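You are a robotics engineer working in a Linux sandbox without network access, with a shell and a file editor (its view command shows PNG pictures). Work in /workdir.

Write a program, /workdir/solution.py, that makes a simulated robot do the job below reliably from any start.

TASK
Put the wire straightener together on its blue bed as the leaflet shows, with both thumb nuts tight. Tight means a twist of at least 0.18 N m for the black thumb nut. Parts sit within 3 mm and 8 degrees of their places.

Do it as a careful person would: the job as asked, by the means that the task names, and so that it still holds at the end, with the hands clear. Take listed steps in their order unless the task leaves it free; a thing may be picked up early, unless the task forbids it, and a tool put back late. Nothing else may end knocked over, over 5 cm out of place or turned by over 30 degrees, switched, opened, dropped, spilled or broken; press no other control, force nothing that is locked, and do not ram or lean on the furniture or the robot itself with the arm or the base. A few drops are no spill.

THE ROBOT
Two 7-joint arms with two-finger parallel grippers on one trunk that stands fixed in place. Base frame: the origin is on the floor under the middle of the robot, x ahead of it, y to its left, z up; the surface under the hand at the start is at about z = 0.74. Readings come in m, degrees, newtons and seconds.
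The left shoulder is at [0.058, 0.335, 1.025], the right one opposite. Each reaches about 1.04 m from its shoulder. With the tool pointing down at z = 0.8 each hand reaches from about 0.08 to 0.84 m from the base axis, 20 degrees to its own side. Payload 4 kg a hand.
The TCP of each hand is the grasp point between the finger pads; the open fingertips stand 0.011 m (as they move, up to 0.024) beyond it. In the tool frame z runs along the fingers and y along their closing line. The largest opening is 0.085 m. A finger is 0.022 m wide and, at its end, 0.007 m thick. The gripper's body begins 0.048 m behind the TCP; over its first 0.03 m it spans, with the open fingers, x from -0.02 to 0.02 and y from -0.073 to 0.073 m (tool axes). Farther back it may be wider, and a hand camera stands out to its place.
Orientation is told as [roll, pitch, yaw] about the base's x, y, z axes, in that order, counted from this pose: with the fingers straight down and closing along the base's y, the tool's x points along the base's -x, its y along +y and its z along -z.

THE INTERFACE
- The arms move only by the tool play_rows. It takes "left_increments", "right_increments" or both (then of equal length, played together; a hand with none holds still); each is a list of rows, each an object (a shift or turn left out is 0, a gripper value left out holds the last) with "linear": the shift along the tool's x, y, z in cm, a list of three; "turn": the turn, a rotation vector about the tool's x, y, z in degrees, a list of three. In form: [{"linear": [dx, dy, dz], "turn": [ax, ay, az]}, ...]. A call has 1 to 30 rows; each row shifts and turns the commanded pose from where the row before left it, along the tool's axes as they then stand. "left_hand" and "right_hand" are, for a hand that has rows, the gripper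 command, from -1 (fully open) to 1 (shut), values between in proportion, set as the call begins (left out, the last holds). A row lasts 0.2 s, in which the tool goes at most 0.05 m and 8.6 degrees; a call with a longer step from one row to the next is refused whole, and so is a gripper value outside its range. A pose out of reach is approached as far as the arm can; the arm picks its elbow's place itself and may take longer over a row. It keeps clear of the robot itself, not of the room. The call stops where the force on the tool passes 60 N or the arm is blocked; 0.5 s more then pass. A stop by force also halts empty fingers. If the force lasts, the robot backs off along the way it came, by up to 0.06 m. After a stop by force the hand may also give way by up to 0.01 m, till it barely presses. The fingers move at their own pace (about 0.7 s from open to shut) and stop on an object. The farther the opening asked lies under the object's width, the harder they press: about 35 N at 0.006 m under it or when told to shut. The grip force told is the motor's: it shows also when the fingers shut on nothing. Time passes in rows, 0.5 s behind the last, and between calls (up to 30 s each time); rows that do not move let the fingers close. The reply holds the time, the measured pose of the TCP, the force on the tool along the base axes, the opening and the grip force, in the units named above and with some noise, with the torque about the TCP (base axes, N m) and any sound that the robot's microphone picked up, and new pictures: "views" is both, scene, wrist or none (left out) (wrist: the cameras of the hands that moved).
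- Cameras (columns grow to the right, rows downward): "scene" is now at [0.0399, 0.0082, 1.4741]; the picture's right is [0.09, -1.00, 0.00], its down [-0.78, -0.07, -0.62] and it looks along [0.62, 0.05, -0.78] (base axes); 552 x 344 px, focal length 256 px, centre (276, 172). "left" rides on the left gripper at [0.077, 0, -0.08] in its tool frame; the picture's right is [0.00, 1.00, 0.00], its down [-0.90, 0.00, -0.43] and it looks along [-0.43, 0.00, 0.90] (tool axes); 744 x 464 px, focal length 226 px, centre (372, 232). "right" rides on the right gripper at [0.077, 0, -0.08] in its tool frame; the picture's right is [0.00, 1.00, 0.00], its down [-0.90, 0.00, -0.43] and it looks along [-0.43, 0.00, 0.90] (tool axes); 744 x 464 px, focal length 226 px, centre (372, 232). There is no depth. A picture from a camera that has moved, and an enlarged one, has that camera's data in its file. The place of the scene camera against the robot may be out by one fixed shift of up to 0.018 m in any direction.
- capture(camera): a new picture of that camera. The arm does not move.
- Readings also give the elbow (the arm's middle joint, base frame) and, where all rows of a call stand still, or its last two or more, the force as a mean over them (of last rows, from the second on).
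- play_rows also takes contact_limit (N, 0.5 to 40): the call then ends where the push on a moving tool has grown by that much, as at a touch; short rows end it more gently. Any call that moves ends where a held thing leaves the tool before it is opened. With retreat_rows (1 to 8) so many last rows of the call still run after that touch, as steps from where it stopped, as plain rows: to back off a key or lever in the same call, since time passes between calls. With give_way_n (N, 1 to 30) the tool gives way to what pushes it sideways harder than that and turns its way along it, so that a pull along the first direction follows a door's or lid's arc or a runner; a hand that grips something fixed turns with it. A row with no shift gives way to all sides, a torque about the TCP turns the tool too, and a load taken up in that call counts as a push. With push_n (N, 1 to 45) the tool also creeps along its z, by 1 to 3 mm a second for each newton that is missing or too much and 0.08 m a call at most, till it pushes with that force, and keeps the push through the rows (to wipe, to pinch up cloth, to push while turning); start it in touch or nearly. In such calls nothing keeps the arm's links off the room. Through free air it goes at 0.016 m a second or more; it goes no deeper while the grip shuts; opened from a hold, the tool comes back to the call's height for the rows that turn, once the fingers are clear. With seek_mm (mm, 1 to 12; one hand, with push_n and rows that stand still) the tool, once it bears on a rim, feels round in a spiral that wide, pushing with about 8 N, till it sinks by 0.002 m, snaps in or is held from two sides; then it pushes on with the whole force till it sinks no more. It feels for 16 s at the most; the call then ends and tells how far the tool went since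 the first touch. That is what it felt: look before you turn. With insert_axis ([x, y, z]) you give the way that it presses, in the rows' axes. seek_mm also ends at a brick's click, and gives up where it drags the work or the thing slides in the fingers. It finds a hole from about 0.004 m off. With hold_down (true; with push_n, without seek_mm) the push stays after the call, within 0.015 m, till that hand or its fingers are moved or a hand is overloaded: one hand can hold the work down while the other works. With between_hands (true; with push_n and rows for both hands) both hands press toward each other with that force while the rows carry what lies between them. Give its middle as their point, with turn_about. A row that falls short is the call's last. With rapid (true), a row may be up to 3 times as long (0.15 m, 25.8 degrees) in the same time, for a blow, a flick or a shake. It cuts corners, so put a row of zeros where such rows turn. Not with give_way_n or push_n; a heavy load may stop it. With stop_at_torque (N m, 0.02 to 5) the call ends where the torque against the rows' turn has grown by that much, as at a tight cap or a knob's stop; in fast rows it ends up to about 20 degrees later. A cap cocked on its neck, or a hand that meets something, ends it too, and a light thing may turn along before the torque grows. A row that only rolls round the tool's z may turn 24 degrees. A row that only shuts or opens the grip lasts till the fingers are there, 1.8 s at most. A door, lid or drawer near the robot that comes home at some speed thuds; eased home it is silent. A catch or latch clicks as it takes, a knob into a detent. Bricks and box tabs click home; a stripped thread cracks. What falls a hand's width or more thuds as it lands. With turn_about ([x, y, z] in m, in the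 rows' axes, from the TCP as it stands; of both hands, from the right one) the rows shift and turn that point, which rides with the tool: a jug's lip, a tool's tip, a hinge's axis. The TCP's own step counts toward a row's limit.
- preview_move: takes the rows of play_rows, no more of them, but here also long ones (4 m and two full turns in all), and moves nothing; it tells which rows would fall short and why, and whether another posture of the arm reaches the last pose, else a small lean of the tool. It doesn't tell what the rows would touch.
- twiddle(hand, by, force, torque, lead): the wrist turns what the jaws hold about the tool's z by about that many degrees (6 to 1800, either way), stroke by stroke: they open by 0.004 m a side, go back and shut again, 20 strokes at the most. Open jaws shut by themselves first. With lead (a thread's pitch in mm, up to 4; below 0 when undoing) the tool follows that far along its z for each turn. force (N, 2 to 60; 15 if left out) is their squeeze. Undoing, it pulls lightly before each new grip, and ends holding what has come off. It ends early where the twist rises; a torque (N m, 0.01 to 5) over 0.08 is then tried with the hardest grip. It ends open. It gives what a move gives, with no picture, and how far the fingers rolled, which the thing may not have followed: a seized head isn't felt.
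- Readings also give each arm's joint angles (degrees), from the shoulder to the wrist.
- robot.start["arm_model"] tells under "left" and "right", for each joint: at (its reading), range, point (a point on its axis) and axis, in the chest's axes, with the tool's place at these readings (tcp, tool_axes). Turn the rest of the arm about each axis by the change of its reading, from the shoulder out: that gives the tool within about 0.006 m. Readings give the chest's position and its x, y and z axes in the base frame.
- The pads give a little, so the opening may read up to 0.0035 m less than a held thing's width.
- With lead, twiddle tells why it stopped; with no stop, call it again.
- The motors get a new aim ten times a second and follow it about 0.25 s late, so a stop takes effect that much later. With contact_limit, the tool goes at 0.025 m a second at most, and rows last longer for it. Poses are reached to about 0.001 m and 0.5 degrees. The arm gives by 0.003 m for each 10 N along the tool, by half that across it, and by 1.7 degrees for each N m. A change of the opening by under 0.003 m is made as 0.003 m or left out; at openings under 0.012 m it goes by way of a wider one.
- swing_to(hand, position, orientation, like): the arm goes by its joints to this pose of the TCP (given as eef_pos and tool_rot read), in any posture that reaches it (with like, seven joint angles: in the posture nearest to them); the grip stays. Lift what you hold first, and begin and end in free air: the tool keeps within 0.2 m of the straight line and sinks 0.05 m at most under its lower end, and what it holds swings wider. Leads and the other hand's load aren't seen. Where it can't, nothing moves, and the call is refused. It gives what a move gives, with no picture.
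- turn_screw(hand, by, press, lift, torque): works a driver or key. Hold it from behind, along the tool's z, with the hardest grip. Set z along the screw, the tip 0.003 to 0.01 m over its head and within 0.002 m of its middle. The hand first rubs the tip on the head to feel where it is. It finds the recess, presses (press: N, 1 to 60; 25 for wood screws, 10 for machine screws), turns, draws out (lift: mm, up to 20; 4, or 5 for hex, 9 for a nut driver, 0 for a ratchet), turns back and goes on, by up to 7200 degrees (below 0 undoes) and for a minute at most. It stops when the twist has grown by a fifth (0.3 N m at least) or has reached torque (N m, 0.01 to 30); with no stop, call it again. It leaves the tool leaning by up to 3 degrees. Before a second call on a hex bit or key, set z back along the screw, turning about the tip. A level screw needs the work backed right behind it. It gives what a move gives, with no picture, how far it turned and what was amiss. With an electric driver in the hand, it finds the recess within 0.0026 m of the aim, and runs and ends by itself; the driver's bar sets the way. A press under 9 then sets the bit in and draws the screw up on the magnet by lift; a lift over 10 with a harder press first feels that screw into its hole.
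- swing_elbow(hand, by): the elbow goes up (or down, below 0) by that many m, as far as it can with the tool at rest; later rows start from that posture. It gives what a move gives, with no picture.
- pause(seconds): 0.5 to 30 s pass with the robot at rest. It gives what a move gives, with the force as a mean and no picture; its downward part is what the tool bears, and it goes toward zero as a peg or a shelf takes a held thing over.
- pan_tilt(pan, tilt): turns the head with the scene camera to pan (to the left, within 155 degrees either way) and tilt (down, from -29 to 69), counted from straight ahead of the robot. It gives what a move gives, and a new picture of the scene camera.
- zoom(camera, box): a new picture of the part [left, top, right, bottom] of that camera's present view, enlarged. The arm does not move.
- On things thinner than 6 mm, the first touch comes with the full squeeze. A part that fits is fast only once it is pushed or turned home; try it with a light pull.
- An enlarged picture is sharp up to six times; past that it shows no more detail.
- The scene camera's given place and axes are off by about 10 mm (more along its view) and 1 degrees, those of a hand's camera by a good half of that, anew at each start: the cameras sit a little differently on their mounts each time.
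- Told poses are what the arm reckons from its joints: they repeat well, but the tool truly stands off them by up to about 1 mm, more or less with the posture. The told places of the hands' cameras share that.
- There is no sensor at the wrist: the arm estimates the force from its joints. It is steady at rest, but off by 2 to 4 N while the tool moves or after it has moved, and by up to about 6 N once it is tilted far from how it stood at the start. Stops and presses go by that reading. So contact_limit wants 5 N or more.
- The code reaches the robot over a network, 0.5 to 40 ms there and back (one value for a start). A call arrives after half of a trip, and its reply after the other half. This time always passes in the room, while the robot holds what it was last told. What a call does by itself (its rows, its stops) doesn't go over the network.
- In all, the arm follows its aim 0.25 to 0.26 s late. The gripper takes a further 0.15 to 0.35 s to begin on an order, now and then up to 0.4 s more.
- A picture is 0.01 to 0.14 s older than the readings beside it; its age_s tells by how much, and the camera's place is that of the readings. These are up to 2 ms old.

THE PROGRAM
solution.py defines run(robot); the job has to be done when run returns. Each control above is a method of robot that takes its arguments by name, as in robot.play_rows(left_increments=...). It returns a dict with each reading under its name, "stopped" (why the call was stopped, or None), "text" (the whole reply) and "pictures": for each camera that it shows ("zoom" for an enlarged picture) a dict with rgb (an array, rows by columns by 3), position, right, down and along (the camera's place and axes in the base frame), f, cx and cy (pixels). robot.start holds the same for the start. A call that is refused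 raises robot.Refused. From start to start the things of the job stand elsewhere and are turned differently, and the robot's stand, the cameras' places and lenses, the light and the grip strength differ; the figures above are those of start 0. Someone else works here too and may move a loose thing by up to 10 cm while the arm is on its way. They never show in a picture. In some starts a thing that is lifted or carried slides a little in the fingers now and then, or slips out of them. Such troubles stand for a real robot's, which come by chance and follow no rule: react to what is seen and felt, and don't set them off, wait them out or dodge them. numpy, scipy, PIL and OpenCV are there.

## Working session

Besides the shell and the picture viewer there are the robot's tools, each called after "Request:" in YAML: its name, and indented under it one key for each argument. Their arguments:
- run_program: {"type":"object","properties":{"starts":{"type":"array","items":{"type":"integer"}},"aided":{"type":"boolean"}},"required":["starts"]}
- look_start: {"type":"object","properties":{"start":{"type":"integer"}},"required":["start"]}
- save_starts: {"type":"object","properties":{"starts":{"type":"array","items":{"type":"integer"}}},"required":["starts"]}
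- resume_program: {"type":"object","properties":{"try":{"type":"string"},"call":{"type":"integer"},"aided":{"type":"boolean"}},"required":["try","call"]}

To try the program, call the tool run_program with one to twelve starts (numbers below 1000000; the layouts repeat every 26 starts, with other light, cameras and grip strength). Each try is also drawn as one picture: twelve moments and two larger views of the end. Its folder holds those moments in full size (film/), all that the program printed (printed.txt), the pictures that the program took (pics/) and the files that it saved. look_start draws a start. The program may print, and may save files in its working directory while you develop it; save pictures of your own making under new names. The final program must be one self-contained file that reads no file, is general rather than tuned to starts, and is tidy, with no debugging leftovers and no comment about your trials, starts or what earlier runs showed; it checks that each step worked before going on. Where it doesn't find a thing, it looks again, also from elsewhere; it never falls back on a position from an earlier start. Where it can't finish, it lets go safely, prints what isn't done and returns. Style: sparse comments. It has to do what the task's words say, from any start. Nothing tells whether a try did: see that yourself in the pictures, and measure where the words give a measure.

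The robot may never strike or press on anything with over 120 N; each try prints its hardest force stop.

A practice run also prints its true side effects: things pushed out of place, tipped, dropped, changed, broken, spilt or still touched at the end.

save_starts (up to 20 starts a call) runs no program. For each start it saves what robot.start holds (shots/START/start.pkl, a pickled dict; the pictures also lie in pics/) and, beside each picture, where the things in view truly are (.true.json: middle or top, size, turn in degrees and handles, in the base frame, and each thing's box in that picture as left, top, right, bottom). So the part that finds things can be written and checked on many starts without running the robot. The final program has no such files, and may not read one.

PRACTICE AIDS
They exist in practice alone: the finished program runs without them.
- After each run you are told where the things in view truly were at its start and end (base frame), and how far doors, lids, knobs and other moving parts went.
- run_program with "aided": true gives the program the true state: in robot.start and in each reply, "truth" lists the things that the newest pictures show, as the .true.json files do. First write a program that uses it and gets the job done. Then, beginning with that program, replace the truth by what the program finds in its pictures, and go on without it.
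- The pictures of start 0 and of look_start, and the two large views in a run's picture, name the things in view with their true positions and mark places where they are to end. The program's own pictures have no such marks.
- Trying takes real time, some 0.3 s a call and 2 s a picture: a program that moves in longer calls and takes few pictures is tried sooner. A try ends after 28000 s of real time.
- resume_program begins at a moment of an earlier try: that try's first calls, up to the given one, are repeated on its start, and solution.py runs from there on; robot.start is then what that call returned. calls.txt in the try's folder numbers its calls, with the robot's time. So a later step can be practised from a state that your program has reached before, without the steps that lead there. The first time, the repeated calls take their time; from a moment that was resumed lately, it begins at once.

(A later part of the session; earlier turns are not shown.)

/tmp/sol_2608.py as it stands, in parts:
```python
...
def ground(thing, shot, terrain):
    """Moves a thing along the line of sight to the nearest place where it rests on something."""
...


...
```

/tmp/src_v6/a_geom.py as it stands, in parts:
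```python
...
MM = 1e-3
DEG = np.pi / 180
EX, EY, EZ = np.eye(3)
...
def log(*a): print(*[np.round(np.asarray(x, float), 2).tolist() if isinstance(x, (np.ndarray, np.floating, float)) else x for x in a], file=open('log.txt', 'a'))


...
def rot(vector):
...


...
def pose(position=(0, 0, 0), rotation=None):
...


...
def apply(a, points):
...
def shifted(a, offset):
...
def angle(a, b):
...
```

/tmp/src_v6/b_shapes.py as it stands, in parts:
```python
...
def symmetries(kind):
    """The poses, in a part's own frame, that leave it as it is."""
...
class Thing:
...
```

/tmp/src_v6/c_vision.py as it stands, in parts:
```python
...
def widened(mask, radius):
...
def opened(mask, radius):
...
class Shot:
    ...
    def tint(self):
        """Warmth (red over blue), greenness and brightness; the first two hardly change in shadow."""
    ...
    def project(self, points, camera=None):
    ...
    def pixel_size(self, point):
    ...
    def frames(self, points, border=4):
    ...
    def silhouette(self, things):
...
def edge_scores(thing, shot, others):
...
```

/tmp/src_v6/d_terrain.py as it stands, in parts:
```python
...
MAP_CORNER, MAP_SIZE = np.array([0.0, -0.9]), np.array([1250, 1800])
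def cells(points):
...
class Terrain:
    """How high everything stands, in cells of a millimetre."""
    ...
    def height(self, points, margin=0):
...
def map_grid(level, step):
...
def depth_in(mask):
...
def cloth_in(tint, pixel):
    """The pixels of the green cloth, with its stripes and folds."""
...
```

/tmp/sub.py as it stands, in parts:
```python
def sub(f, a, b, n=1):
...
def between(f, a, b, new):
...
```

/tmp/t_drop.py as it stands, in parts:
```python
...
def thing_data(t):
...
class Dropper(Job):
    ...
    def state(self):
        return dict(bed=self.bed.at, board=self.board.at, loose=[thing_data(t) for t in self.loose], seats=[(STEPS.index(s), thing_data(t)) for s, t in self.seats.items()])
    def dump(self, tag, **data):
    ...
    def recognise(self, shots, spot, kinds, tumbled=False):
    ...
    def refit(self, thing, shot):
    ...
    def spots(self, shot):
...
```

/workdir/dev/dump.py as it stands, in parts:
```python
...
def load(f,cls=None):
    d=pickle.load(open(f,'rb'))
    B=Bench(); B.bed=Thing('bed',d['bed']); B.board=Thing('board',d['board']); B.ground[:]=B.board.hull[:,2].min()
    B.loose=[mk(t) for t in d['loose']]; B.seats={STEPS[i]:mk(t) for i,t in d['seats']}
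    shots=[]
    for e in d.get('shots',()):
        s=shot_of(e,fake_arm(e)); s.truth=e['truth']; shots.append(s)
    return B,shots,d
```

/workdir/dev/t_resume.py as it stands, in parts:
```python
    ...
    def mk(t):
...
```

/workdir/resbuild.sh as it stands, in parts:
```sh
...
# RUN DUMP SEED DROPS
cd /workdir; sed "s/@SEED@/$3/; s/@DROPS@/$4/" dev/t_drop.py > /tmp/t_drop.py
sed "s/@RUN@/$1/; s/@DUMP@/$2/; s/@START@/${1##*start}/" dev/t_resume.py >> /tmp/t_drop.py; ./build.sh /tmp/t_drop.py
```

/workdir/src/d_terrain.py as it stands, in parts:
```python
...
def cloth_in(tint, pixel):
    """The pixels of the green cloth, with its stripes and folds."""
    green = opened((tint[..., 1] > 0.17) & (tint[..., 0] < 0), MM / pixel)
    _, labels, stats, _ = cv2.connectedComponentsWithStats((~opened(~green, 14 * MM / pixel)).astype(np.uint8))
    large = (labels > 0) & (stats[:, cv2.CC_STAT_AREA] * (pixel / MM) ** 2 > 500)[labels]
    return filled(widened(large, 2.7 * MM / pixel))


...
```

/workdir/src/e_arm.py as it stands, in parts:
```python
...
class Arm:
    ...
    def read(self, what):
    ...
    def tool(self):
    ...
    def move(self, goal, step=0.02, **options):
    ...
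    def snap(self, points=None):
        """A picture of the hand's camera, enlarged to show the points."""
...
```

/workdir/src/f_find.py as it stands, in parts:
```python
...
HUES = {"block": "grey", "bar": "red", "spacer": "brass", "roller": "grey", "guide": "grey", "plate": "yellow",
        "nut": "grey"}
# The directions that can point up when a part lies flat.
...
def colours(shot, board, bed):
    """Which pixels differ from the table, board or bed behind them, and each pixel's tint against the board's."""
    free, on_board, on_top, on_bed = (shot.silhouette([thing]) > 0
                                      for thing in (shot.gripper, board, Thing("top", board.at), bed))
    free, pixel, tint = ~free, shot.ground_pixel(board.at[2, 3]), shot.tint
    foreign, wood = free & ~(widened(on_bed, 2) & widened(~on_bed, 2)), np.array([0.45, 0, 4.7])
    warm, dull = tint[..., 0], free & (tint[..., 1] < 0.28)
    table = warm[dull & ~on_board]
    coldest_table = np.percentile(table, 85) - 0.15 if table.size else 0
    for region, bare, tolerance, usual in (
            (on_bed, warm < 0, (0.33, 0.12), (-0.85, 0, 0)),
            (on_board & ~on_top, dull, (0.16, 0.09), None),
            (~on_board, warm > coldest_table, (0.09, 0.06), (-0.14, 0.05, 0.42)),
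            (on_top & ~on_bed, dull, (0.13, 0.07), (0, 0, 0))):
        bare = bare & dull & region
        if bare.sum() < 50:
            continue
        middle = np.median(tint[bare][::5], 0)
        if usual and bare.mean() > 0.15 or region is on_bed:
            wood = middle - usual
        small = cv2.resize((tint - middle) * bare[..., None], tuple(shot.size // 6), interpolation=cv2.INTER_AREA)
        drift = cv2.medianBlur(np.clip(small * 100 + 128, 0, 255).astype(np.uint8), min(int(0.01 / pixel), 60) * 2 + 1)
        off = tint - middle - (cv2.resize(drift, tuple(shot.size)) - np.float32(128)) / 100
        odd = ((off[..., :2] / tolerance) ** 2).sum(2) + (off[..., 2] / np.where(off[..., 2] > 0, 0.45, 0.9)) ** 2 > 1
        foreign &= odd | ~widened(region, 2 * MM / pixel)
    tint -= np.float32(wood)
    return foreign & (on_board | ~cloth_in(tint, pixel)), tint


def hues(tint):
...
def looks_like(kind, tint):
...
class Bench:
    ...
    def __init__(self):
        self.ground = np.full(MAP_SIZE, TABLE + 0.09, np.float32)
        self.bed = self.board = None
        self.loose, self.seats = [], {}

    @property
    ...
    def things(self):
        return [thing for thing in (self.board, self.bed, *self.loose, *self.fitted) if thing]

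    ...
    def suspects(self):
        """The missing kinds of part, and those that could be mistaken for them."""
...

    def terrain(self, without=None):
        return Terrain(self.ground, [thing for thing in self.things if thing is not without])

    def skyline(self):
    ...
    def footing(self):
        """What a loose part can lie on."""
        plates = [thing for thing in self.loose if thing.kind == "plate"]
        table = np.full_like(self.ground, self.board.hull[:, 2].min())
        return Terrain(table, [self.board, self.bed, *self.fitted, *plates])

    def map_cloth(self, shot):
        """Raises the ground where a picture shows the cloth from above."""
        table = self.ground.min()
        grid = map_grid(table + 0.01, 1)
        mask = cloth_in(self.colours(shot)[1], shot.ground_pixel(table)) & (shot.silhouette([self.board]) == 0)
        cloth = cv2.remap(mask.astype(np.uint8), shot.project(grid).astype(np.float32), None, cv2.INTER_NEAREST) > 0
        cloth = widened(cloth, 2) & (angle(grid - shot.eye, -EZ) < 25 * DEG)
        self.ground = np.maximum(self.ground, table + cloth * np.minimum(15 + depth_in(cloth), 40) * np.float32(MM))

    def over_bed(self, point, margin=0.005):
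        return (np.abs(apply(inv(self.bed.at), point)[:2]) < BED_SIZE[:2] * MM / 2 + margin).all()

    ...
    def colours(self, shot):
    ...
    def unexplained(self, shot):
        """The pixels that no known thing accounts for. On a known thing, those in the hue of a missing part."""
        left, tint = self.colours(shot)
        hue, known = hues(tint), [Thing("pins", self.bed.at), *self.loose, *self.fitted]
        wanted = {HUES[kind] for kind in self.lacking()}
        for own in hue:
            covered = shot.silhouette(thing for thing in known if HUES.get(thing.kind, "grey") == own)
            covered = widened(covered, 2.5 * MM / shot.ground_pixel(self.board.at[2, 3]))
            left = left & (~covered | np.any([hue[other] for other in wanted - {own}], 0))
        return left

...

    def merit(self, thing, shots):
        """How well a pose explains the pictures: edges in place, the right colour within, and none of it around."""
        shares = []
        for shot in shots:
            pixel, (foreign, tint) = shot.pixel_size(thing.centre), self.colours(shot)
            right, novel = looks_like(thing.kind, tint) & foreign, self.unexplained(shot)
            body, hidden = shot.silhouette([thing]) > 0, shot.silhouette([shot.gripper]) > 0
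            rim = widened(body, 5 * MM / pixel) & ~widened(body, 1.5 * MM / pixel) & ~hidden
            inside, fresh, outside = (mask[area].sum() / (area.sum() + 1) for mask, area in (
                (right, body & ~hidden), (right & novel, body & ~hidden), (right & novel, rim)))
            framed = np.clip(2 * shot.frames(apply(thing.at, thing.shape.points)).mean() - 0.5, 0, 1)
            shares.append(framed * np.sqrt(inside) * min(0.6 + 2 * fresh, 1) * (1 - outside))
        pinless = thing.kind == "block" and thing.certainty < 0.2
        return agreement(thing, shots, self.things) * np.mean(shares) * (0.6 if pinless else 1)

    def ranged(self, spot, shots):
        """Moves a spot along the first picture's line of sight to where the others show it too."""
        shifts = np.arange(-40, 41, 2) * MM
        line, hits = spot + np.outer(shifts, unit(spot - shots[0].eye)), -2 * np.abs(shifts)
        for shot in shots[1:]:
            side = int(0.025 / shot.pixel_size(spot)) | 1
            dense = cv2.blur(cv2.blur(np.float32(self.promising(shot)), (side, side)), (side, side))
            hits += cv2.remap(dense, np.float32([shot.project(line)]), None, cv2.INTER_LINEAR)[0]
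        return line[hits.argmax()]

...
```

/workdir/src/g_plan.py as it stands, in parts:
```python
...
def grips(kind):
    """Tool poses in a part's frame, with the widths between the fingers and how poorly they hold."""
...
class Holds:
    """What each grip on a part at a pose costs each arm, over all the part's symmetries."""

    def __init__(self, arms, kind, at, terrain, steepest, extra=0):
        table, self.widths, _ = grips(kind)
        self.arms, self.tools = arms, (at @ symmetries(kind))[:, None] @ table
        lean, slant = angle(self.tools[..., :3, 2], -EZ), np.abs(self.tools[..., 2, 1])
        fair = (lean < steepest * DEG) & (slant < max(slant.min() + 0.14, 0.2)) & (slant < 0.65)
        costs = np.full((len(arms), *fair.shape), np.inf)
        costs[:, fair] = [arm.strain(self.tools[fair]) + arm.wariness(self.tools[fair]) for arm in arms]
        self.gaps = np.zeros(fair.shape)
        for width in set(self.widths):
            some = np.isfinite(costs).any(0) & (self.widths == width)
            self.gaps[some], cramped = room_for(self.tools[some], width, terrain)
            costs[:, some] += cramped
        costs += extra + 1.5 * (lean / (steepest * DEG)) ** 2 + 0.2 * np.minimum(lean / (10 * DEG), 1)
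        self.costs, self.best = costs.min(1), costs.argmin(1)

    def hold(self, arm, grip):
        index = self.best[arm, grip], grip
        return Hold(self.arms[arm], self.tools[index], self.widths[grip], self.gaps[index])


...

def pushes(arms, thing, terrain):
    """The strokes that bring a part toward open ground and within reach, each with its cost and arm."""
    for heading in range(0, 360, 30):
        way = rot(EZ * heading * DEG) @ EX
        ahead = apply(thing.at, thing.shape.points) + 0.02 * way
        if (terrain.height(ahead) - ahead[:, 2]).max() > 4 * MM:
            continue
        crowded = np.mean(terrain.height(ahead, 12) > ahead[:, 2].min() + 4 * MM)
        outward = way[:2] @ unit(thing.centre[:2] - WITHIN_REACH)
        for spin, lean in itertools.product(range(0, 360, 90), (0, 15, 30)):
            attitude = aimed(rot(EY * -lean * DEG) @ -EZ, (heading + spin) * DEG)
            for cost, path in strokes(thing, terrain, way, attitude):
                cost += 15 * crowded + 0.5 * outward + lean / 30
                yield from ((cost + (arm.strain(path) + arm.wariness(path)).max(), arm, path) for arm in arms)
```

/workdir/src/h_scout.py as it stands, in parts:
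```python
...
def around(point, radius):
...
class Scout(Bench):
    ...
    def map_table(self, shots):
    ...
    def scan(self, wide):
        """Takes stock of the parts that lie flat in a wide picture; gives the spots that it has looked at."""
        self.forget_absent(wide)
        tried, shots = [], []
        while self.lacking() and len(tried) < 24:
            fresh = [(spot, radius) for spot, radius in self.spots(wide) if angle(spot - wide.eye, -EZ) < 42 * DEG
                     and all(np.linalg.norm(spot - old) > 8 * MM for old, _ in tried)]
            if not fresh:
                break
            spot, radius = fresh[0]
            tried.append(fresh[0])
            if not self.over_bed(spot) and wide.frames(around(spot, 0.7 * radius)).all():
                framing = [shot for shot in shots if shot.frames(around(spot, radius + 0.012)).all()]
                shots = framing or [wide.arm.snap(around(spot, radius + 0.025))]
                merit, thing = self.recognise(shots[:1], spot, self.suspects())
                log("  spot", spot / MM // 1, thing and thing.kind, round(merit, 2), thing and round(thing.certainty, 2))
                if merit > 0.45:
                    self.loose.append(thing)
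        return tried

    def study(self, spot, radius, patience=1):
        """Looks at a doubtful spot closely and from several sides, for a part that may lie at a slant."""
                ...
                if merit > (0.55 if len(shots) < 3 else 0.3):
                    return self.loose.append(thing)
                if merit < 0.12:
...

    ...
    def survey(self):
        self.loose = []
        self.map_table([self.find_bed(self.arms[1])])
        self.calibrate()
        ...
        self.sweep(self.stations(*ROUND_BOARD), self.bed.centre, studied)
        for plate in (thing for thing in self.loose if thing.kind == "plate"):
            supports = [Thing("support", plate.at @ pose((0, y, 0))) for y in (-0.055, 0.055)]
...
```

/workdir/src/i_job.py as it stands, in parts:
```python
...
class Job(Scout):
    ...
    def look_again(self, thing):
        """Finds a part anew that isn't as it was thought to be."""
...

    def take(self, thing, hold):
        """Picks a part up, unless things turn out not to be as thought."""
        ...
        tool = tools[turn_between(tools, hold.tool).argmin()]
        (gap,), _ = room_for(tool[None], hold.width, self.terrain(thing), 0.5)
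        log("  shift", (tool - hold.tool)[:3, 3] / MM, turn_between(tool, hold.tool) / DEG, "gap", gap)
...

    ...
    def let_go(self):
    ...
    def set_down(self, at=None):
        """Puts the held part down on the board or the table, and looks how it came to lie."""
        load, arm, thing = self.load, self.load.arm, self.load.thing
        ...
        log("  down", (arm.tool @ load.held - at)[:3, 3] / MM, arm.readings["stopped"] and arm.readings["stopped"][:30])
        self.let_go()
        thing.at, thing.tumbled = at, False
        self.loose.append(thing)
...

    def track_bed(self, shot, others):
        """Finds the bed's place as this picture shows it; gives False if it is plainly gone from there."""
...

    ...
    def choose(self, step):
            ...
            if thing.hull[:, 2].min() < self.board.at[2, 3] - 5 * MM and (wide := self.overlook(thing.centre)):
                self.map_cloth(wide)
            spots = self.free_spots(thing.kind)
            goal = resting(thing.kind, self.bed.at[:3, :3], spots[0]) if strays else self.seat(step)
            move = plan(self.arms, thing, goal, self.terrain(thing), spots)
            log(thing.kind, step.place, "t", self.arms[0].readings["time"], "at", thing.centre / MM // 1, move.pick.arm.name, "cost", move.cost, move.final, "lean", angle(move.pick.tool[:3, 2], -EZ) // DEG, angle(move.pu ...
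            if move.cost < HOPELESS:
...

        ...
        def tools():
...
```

View /tmp/m.png

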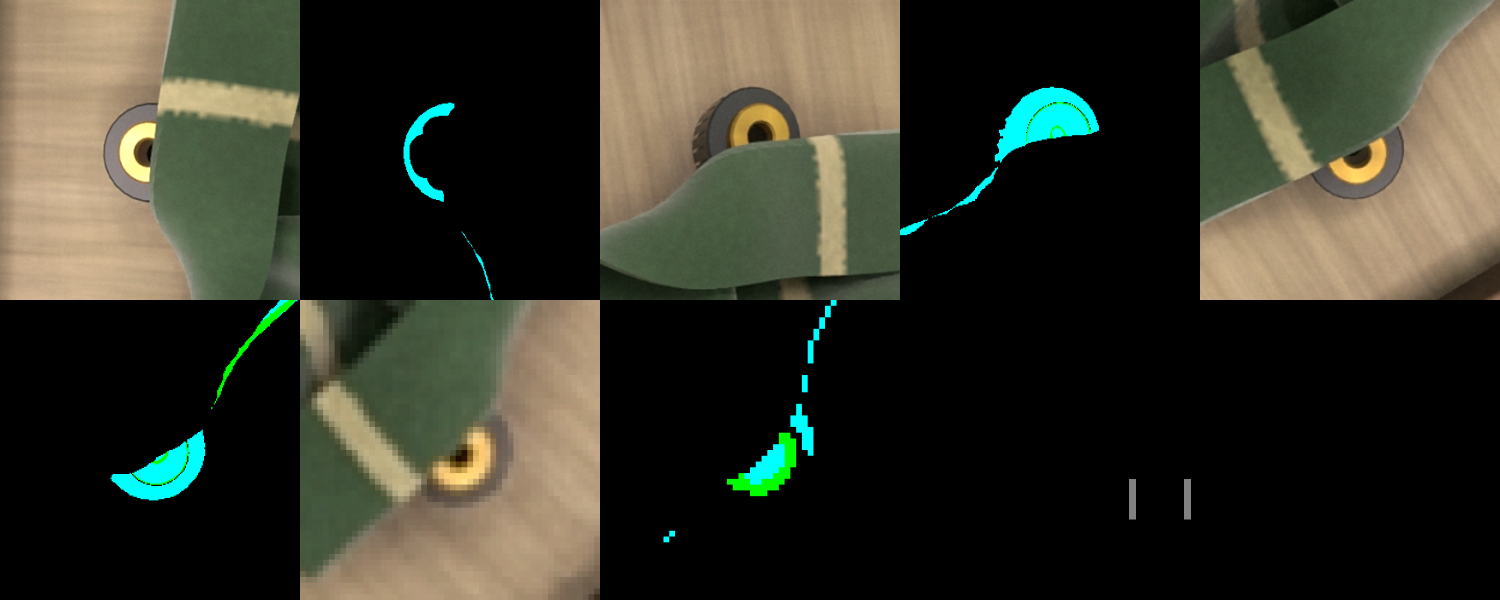

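```bash
cd /workdir; cp -r src /tmp/src_v7; python3 - <<'E'
exec(open('/tmp/sub.py').read())
sub('src/d_terrain.py','green = opened((tint[..., 1] > 0.17) & (tint[..., 0] < 0), MM / pixel)','green = opened((tint[..., 1] > 0.17) & (tint[..., 0] < 0) & (tint[..., 2] < 0.35), MM / pixel)')
sub('src/f_find.py','''    """Which pixels differ from the table, board or bed behind them, and each pixel's tint against the board's."""''','''    """The pixels that differ from the table, board or bed behind them, their tints against the board's, the cloth."""''')
sub('src/f_find.py','''    return foreign & (on_board | ~cloth_in(tint, pixel)), tint
''','''    cloth = cloth_in(tint, pixel) & ~on_board
    return foreign & ~cloth, tint, cloth
''')
sub('src/f_find.py','''        self.bed = self.board = None
        self.loose, self.seats = [], {}
''','''        self.cloth = np.zeros(MAP_SIZE, np.float32)  # how far each cell lies within the cloth's outline (mm)
        self.bed = self.board = None
        self.loose, self.supports, self.seats = [], [], {}
''')
sub('src/f_find.py','(self.board, self.bed, *self.loose, *self.fitted) if thing]','(self.board, self.bed, *self.supports, *self.loose, *self.fitted) if thing]')
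sub('src/f_find.py','''    def terrain(self, without=None):
        return Terrain(self.ground, [thing for thing in self.things if thing is not without])
''','''    def admit(self, thing):
        self.loose.append(thing)
        if thing.kind == "plate" and not self.supports:
            self.supports = [Thing("support", thing.at @ pose((0, y, 0))) for y in (-0.055, 0.055)]

    def terrain(self, without=None, brush=0):
        """brush is how far the fingers may reach into the cloth's edge (mm)."""
        folds = self.ground.min() + (self.cloth > brush) * np.minimum(15 + self.cloth, 40) * np.float32(MM)
        return Terrain(np.maximum(self.ground, folds), [thing for thing in self.things if thing is not without])
''')
sub('src/f_find.py','Terrain(table, [self.board, self.bed, *self.fitted, *plates])','Terrain(table, [self.board, self.bed, *self.supports, *self.fitted, *plates])')
between('src/f_find.py','    def map_cloth(self, shot):','    def over_bed(','''    def map_cloth(self, shot):
        """Takes the cloth's outline from a picture that shows it from above."""
        grid = map_grid(self.ground.min() + 0.015, 1)
        uv = shot.project(grid).astype(np.float32)
        cloth = cv2.remap(self.colours(shot)[2].astype(np.uint8), uv, None, cv2.INTER_NEAREST)
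        self.cloth = depth_in(widened(cloth, 2) & (angle(grid - shot.eye, -EZ) < 25 * DEG))

    def covered(self, thing):
        return self.cloth[tuple(cells(thing.hull).T)].max() > 7

''')
sub('src/f_find.py','''        left, tint = self.colours(shot)
        hue, known = hues(tint), [Thing("pins", self.bed.at), *self.loose, *self.fitted]
''','''        left, tint, _ = self.colours(shot)
        hue, known = hues(tint), [Thing("pins", self.bed.at), *self.supports, *self.loose, *self.fitted]
''')
sub('src/f_find.py','if HUES.get(thing.kind, "grey") == own)','if HUES[thing.kind] == own)')
sub('src/f_find.py','''        "nut": "grey"}''','''        "nut": "grey", "pins": "grey", "support": "brass"}''')
between('src/f_find.py','    def merit(self','    def ranged(','''    def merit(self, thing, shots):
        """How well a pose explains the pictures: edges in place, the right colour within, and none of it around."""
        shares, scores = [], []
        for shot in shots:
            pixel, (foreign, tint, cloth) = shot.pixel_size(thing.centre), self.colours(shot)
            right, novel = looks_like(thing.kind, tint) & foreign, self.unexplained(shot)
            body, shown = shot.silhouette([thing]) > 0, (shot.silhouette([shot.gripper]) == 0) & ~cloth
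            rim = widened(body, 5 * MM / pixel) & ~widened(body, 1.5 * MM / pixel)
            inside, fresh, outside, bare = (mask[area].sum() / (area.sum() + 1) for mask, area in (
                (right, body & shown), (right & novel, body & shown), (right & novel, rim & shown), (~cloth, body)))
            framed = shot.frames(apply(thing.at, thing.shape.points)).mean()
            in_view = np.clip(2 * framed - 0.5, 0, 1) * min(2 * bare, 1)
            shares.append(in_view * np.sqrt(inside) * min(0.6 + 2 * fresh, 1) * (1 - outside))
            local, score = edge_scores(thing, shot, self.things)
            columns, rows = shot.project(apply(thing.at, local)).astype(int).T
            scores.extend(score[~cloth[rows, columns]])
        pinless = thing.kind == "block" and thing.certainty < 0.2
        return sum(scores) / (len(scores) + 3) * np.mean(shares) * (0.6 if pinless else 1)

''')
sub('src/h_scout.py','''                if merit > 0.45:
                    self.loose.append(thing)''','''                if merit > 0.45:
                    self.admit(thing)''')
sub('src/h_scout.py','return self.loose.append(thing)','return self.admit(thing)')
between('src/h_scout.py','''        for plate in (thing for thing in self.loose''',None,'')
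sub('src/h_scout.py','''        self.loose = []
        self.map_table(''','''        self.loose, self.supports = [], []
        self.map_table(''')
# planner
sub('src/g_plan.py','''    def __init__(self, arms, kind, at, terrain, steepest, extra=0):''','''    def __init__(self, arms, kind, at, terrain, steepest, extra=0, facing=(0, 0, 0)):''')
sub('src/g_plan.py','''    """What each grip on a part at a pose costs each arm, over all the part's symmetries."""
''','''    """What each grip on a part at a pose costs each arm, over all the part's symmetries.

    facing is the side on which the camera had best be.
    """
''')
sub('src/g_plan.py','''        self.costs, self.best = costs.min(1)''','''        costs -= 3 * self.tools[..., :3, 0] @ facing
        self.costs, self.best = costs.min(1)''')
sub('src/g_plan.py','''def pushes(arms, thing, terrain):
    """The strokes that bring a part toward open ground and within reach, each with its cost and arm."""
    for heading in range(0, 360, 30):
        way = rot(EZ * heading * DEG) @ EX
        ahead = apply(thing.at, thing.shape.points) + 0.02 * way
        if (terrain.height(ahead) - ahead[:, 2]).max() > 4 * MM:
            continue
        crowded = np.mean(terrain.height(ahead, 12) > ahead[:, 2].min() + 4 * MM)
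        outward''','''def crowding(thing, shift, terrain):
    """How much of a part would be close to something, were it shifted."""
    ahead = apply(thing.at, thing.shape.points) + shift
    return np.mean(terrain.height(ahead, 12) > ahead[:, 2].min() + 4 * MM)


def pushes(arms, thing, terrain):
    """The strokes that bring a part toward open ground and within reach, each with its cost and arm."""
    for heading in range(0, 360, 30):
        way = rot(EZ * heading * DEG) @ EX
        ahead = apply(thing.at, thing.shape.points) + 0.02 * way
        if (terrain.height(ahead) - ahead[:, 2]).max() > 4 * MM:
            continue
        crowded = crowding(thing, 0.02 * way, terrain)
        outward''')
# job
sub('src/i_job.py','def take(self, thing, hold):','def take(self, thing, hold, brush=0):')
sub('src/i_job.py','hold.width, self.terrain(thing), 0.5)','hold.width, self.terrain(thing, brush), 0.5)')
between('src/i_job.py','''        self.let_go()
        thing.at, thing.tumbled = at, False''','    def track_bed(','''        thing.tumbled = False
        self.leave(at)

    def leave(self, at):
        """Lets go of the held part, which should now lie at a pose, and looks whether it does."""
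        arm, thing = self.load.arm, self.load.thing
        self.let_go()
        thing.at = at
        self.loose.append(thing)
        if not self.refit(thing, arm.snap(around(thing.centre, thing.shape.radius + 0.02))):
            self.look_again(thing)

    def uncover(self, thing):
        """Slides a part out from under the cloth and lets go of it again, so that no cloth is carried off with it."""
        terrain, options = self.terrain(thing), []
        ways = [rot(EZ * heading * DEG) @ EX for heading in range(0, 360, 15)]
        way = min(ways, key=lambda way: crowding(thing, 0.022 * way, terrain))
        for brush in (0, 4, 7, 10, 14, 20, 30):
            holds = Holds(self.arms, thing.kind, thing.at, self.terrain(thing, brush), 62, brush, way)
            costs = holds.costs + grips(thing.kind)[2]
            options.append((costs.min(), holds.hold(*np.unravel_index(costs.argmin(), costs.shape)), brush))
        cost, hold, brush = min(options, key=lambda option: option[0])
        log("  UNCOVER", [round(o[0], 1) for o in options], way, brush, hold.gap, angle(hold.tool[:3, 2], -EZ) / DEG)
        if cost == np.inf:
            return self.look_again(thing)
        hold.arm.tried.append(hold.tool)
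        self.take(thing, hold, brush)
        if self.load:
            hold.arm.move(shifted(hold.arm.aim, MM * EZ))
            hold.arm.move(shifted(hold.arm.aim, 0.022 * way), 0.004, contact_limit=10)
            self.leave(shifted(hold.arm.tool @ self.load.held, -MM * EZ))

''')
sub('src/i_job.py','"""Puts the held part down on the board or the table, and looks how it came to lie."""','"""Puts the held part down on the board or the table."""')
sub('src/i_job.py','''                self.map_cloth(wide)
''','''                self.map_cloth(wide)
                if self.covered(thing):
                    self.uncover(thing)
                    return None, None
''')
s=open('dev/dump.py').read()
s=s.replace("    shots=[]\n","    B.supports=[mk(t) for t in d.get('supports',())]\n    shots=[]\n"); open('dev/dump.py','w').write(s)
s=open('dev/t_drop.py').read()
s=s.replace("loose=[thing_data(t) for t in self.loose],","loose=[thing_data(t) for t in self.loose], supports=[thing_data(t) for t in self.supports],"); open('dev/t_drop.py','w').write(s)
E
grep -n "colours(" src/*.py | grep -v "\[[012]\]"; cat resbuild.sh dev/t_resume.py; cat > /tmp/r4.py <<'E'
from dump import *
import time
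R='/workdir/runs/032_start18/'
G=np.load(R+'ground.npz')['ground']; p=np.array([.638,-.483,.748])
for f in sorted(glob.glob(R+'d*_scan.pk')+glob.glob(R+'d*_study.pk')):
    B,shots,d=load(f); B.ground=G
    if np.linalg.norm(d['spot']-p)<.02 and int(f.split('/d')[-1][:3])<160:
        m,t=B.recognise(shots,d['spot'],B.suspects(),False)
        print(f[-14:],len(shots),round(m,2),t and t.kind,t and ((t.centre-p)/MM).round(1),t and round(t.at[2,2]),t and round(t.certainty,2))
for n in (31,):
    B,(s,),d=load(glob.glob(R+f'd{n:03d}_*.pk')[0]); B.ground=G; print([(np.round(q/MM),round(r/MM)) for q,r in B.spots(s)])
E
cd /tmp; /tmp/py /tmp/r4.py
```

```text
src/f_find.py:19:def colours(shot, board, bed):
src/f_find.py:210:    def colours(self, shot):
src/f_find.py:211:        return colours(shot, self.board, self.bed)
src/f_find.py:215:        left, tint, _ = self.colours(shot)
src/f_find.py:259:            pixel, (foreign, tint, cloth) = shot.pixel_size(thing.centre), self.colours(shot)
#!/bin/bash
# RUN DUMP SEED DROPS
cd /workdir; sed "s/@SEED@/$3/; s/@DROPS@/$4/" dev/t_drop.py > /tmp/t_drop.py
sed "s/@RUN@/$1/; s/@DUMP@/$2/; s/@START@/${1##*start}/" dev/t_resume.py >> /tmp/t_drop.py; ./build.sh /tmp/t_drop.py


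RUN, DUMP, START = "/workdir/runs/@RUN@", "@DUMP@", @START@
def run(robot):
    import glob, types, os
    global JOB
    start = pickle.load(open(f"/workdir/shots/{START}/start.pkl", "rb"))
    JOB = job = Dropper(types.SimpleNamespace(start=start))
    job.dropped, job.rng = set(), np.random.default_rng(SEED)
    job.arms[0].readings.update(robot.start)
    for arm in job.arms:
        arm.robot, arm.aim = robot, arm.tool
    d = pickle.load(open(glob.glob(f"{RUN}/{DUMP}_*.pk")[0], "rb"))
    def mk(t):
        thing = Thing(t[0], t[1], tumbled=t[2]); thing.certainty = t[3]
        return thing
    job.bed, job.board, job.datums = Thing("bed", d["bed"]), Thing("board", d["board"]), {a: d["bed"] for a in job.arms}
    job.loose, job.seats = [mk(t) for t in d["loose"]], {STEPS[i]: mk(t) for i, t in d["seats"]}
    if os.path.exists(RUN + "/ground.npz"):
        g = np.load(RUN + "/ground.npz")
        job.ground, job.datums = g["ground"], dict(zip(job.arms, g["datums"]))
        for arm, mount in zip(job.arms, g["mounts"]):
            arm.mount = mount
    else:
        wides = []
        for f in sorted(glob.glob(RUN + "/d*_spots.pk")):
            e = pickle.load(open(f, "rb"))["shots"][0]
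            arm = job.arms[HANDS.index(e["hand"])]; arm.mount = e["mount"]; T = e["told"]
            if e["f"] < 300 and len(wides) < 3:
                wides.append(Shot(dict(rgb=e["rgb"], right=T[:3, 0], down=T[:3, 1], along=T[:3, 2], position=T[:3, 3], f=e["f"], cx=e["principal"][0] + .5, cy=e["principal"][1] + .5), types.SimpleNamespace(mount=e["mount"], bracket=e["bracket"], opening=85)))
        job.ground = map_ground(wides, job.board)
    job.survey = lambda: None
    try:
        job.assemble()
    except Trouble as trouble:
        print("Stopped:", trouble)
    job.withdraw()
    log("END", job.arms[0].readings["time"], job.arms[0].readings["snaps"], "pending", len(job.pending(STEPS)))
8/d020_scan.pk 1 0.55 nut [-1.5  1.2  3.1] -1 0.29
8/d051_scan.pk 1 0.67 nut [-0.8 -0.5 -0.6] -1 0.35
8/d121_scan.pk 1 0.59 nut [-1.  -0.3 -0.6] -1 0.21
/d124_study.pk 2 0.55 nut [-0.7 -0.5 -0.3] -1 0.16
/d125_study.pk 3 0.38 nut [-0.8 -0.3 -0.2] -1 0.18
8/d135_scan.pk 1 0.55 nut [-1.  -0.4 -0.5] -1 0.29
8/d152_scan.pk 1 0.55 nut [-1.5 -0.5 -0.5] -1 0.19
8/d154_scan.pk 1 0.59 nut [-0.7 -0.9 -0.5] -1 0.34
/d157_study.pk 2 0.58 nut [-0.7 -0.3 -0.3] -1 0.15
/d158_study.pk 3 0.57 nut [-0.5 -0.2 -0.3] -1 0.11
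[]
```

```bash
cd /workdir && ls && wc -l src/*.py && cat /tmp/r3.py && cat final.sh dropbuild.sh resbuild.sh
```

```text
build.sh
dev
dropbuild.sh
final.sh
pics
resbuild.sh
runs
shots
solution.py
src
start0
   188 src/a_geom.py
   164 src/b_shapes.py
   256 src/c_vision.py
    81 src/d_terrain.py
   211 src/e_arm.py
   351 src/f_find.py
   202 src/g_plan.py
   227 src/h_scout.py
   472 src/i_job.py
  2152 total
from dump import *
R='/workdir/runs/032_start18/'
G=np.load(R+'ground.npz')['ground']; p=np.array([.638,-.483,.748])
ims=[]
for n in (31,69,123,50):
    B,(s,),d=load(glob.glob(R+f'd{n:03d}_*.pk')[0]); B.ground=G
    table=G.min(); behind = s.on_level(np.dstack(np.indices(s.size[::-1])[::-1]), table)
    mound = (Terrain(B.ground).height(behind) > table + MM) & (s.silhouette([B.board]) == 0)
    un=B.unexplained(s); pr=B.promising(s); tint=B.colours(s)[1]
    uv=s.project(p).astype(int); r=int(.04/s.pixel_size(p)); c=lambda im: im[max(uv[1]-r,0):uv[1]+r,max(uv[0]-r,0):uv[0]+r]
    body=s.silhouette([Thing('roller',pose(p-SHAPES['roller'].middle))])>0
    print(n,B.lacking(),[(np.round(q/MM),round(r/MM)) for q,r in B.spots(s)][:4],'mound',mound[body].mean(),(un&body).sum(),(pr&body).sum(),np.percentile(tint[un&body],[10,30,50,70,90],axis=0).round(2).T.tolist())
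    ims+= [c(s.rgb),c(np.dstack([mound,un,pr]).astype(np.uint8)*255)]
ims.append(np.uint8(np.clip((G[350:950,100:700]-G.min())*4000,0,255)))
sheet(ims,cols=5,size=(300,300))
#!/bin/bash
cd /workdir; cat src/[a-y]_*.py | grep -vE '^\s*(def )?log\(' > solution.py; python3 -c "import ast;ast.parse(open('solution.py').read())"; grep -n "log(" solution.py; wc -l solution.py
#!/bin/bash
cd /workdir; sed "s/@SEED@/$1/; s/@DROPS@/$2/; s/@LIMIT@/${3:-300}/" dev/t_drop.py > /tmp/t_drop.py; ./build.sh /tmp/t_drop.py
#!/bin/bash
# RUN DUMP SEED DROPS
cd /workdir; sed "s/@SEED@/$3/; s/@DROPS@/$4/" dev/t_drop.py > /tmp/t_drop.py
sed "s/@RUN@/$1/; s/@DUMP@/$2/; s/@START@/${1##*start}/" dev/t_resume.py >> /tmp/t_drop.py; ./build.sh /tmp/t_drop.py
```

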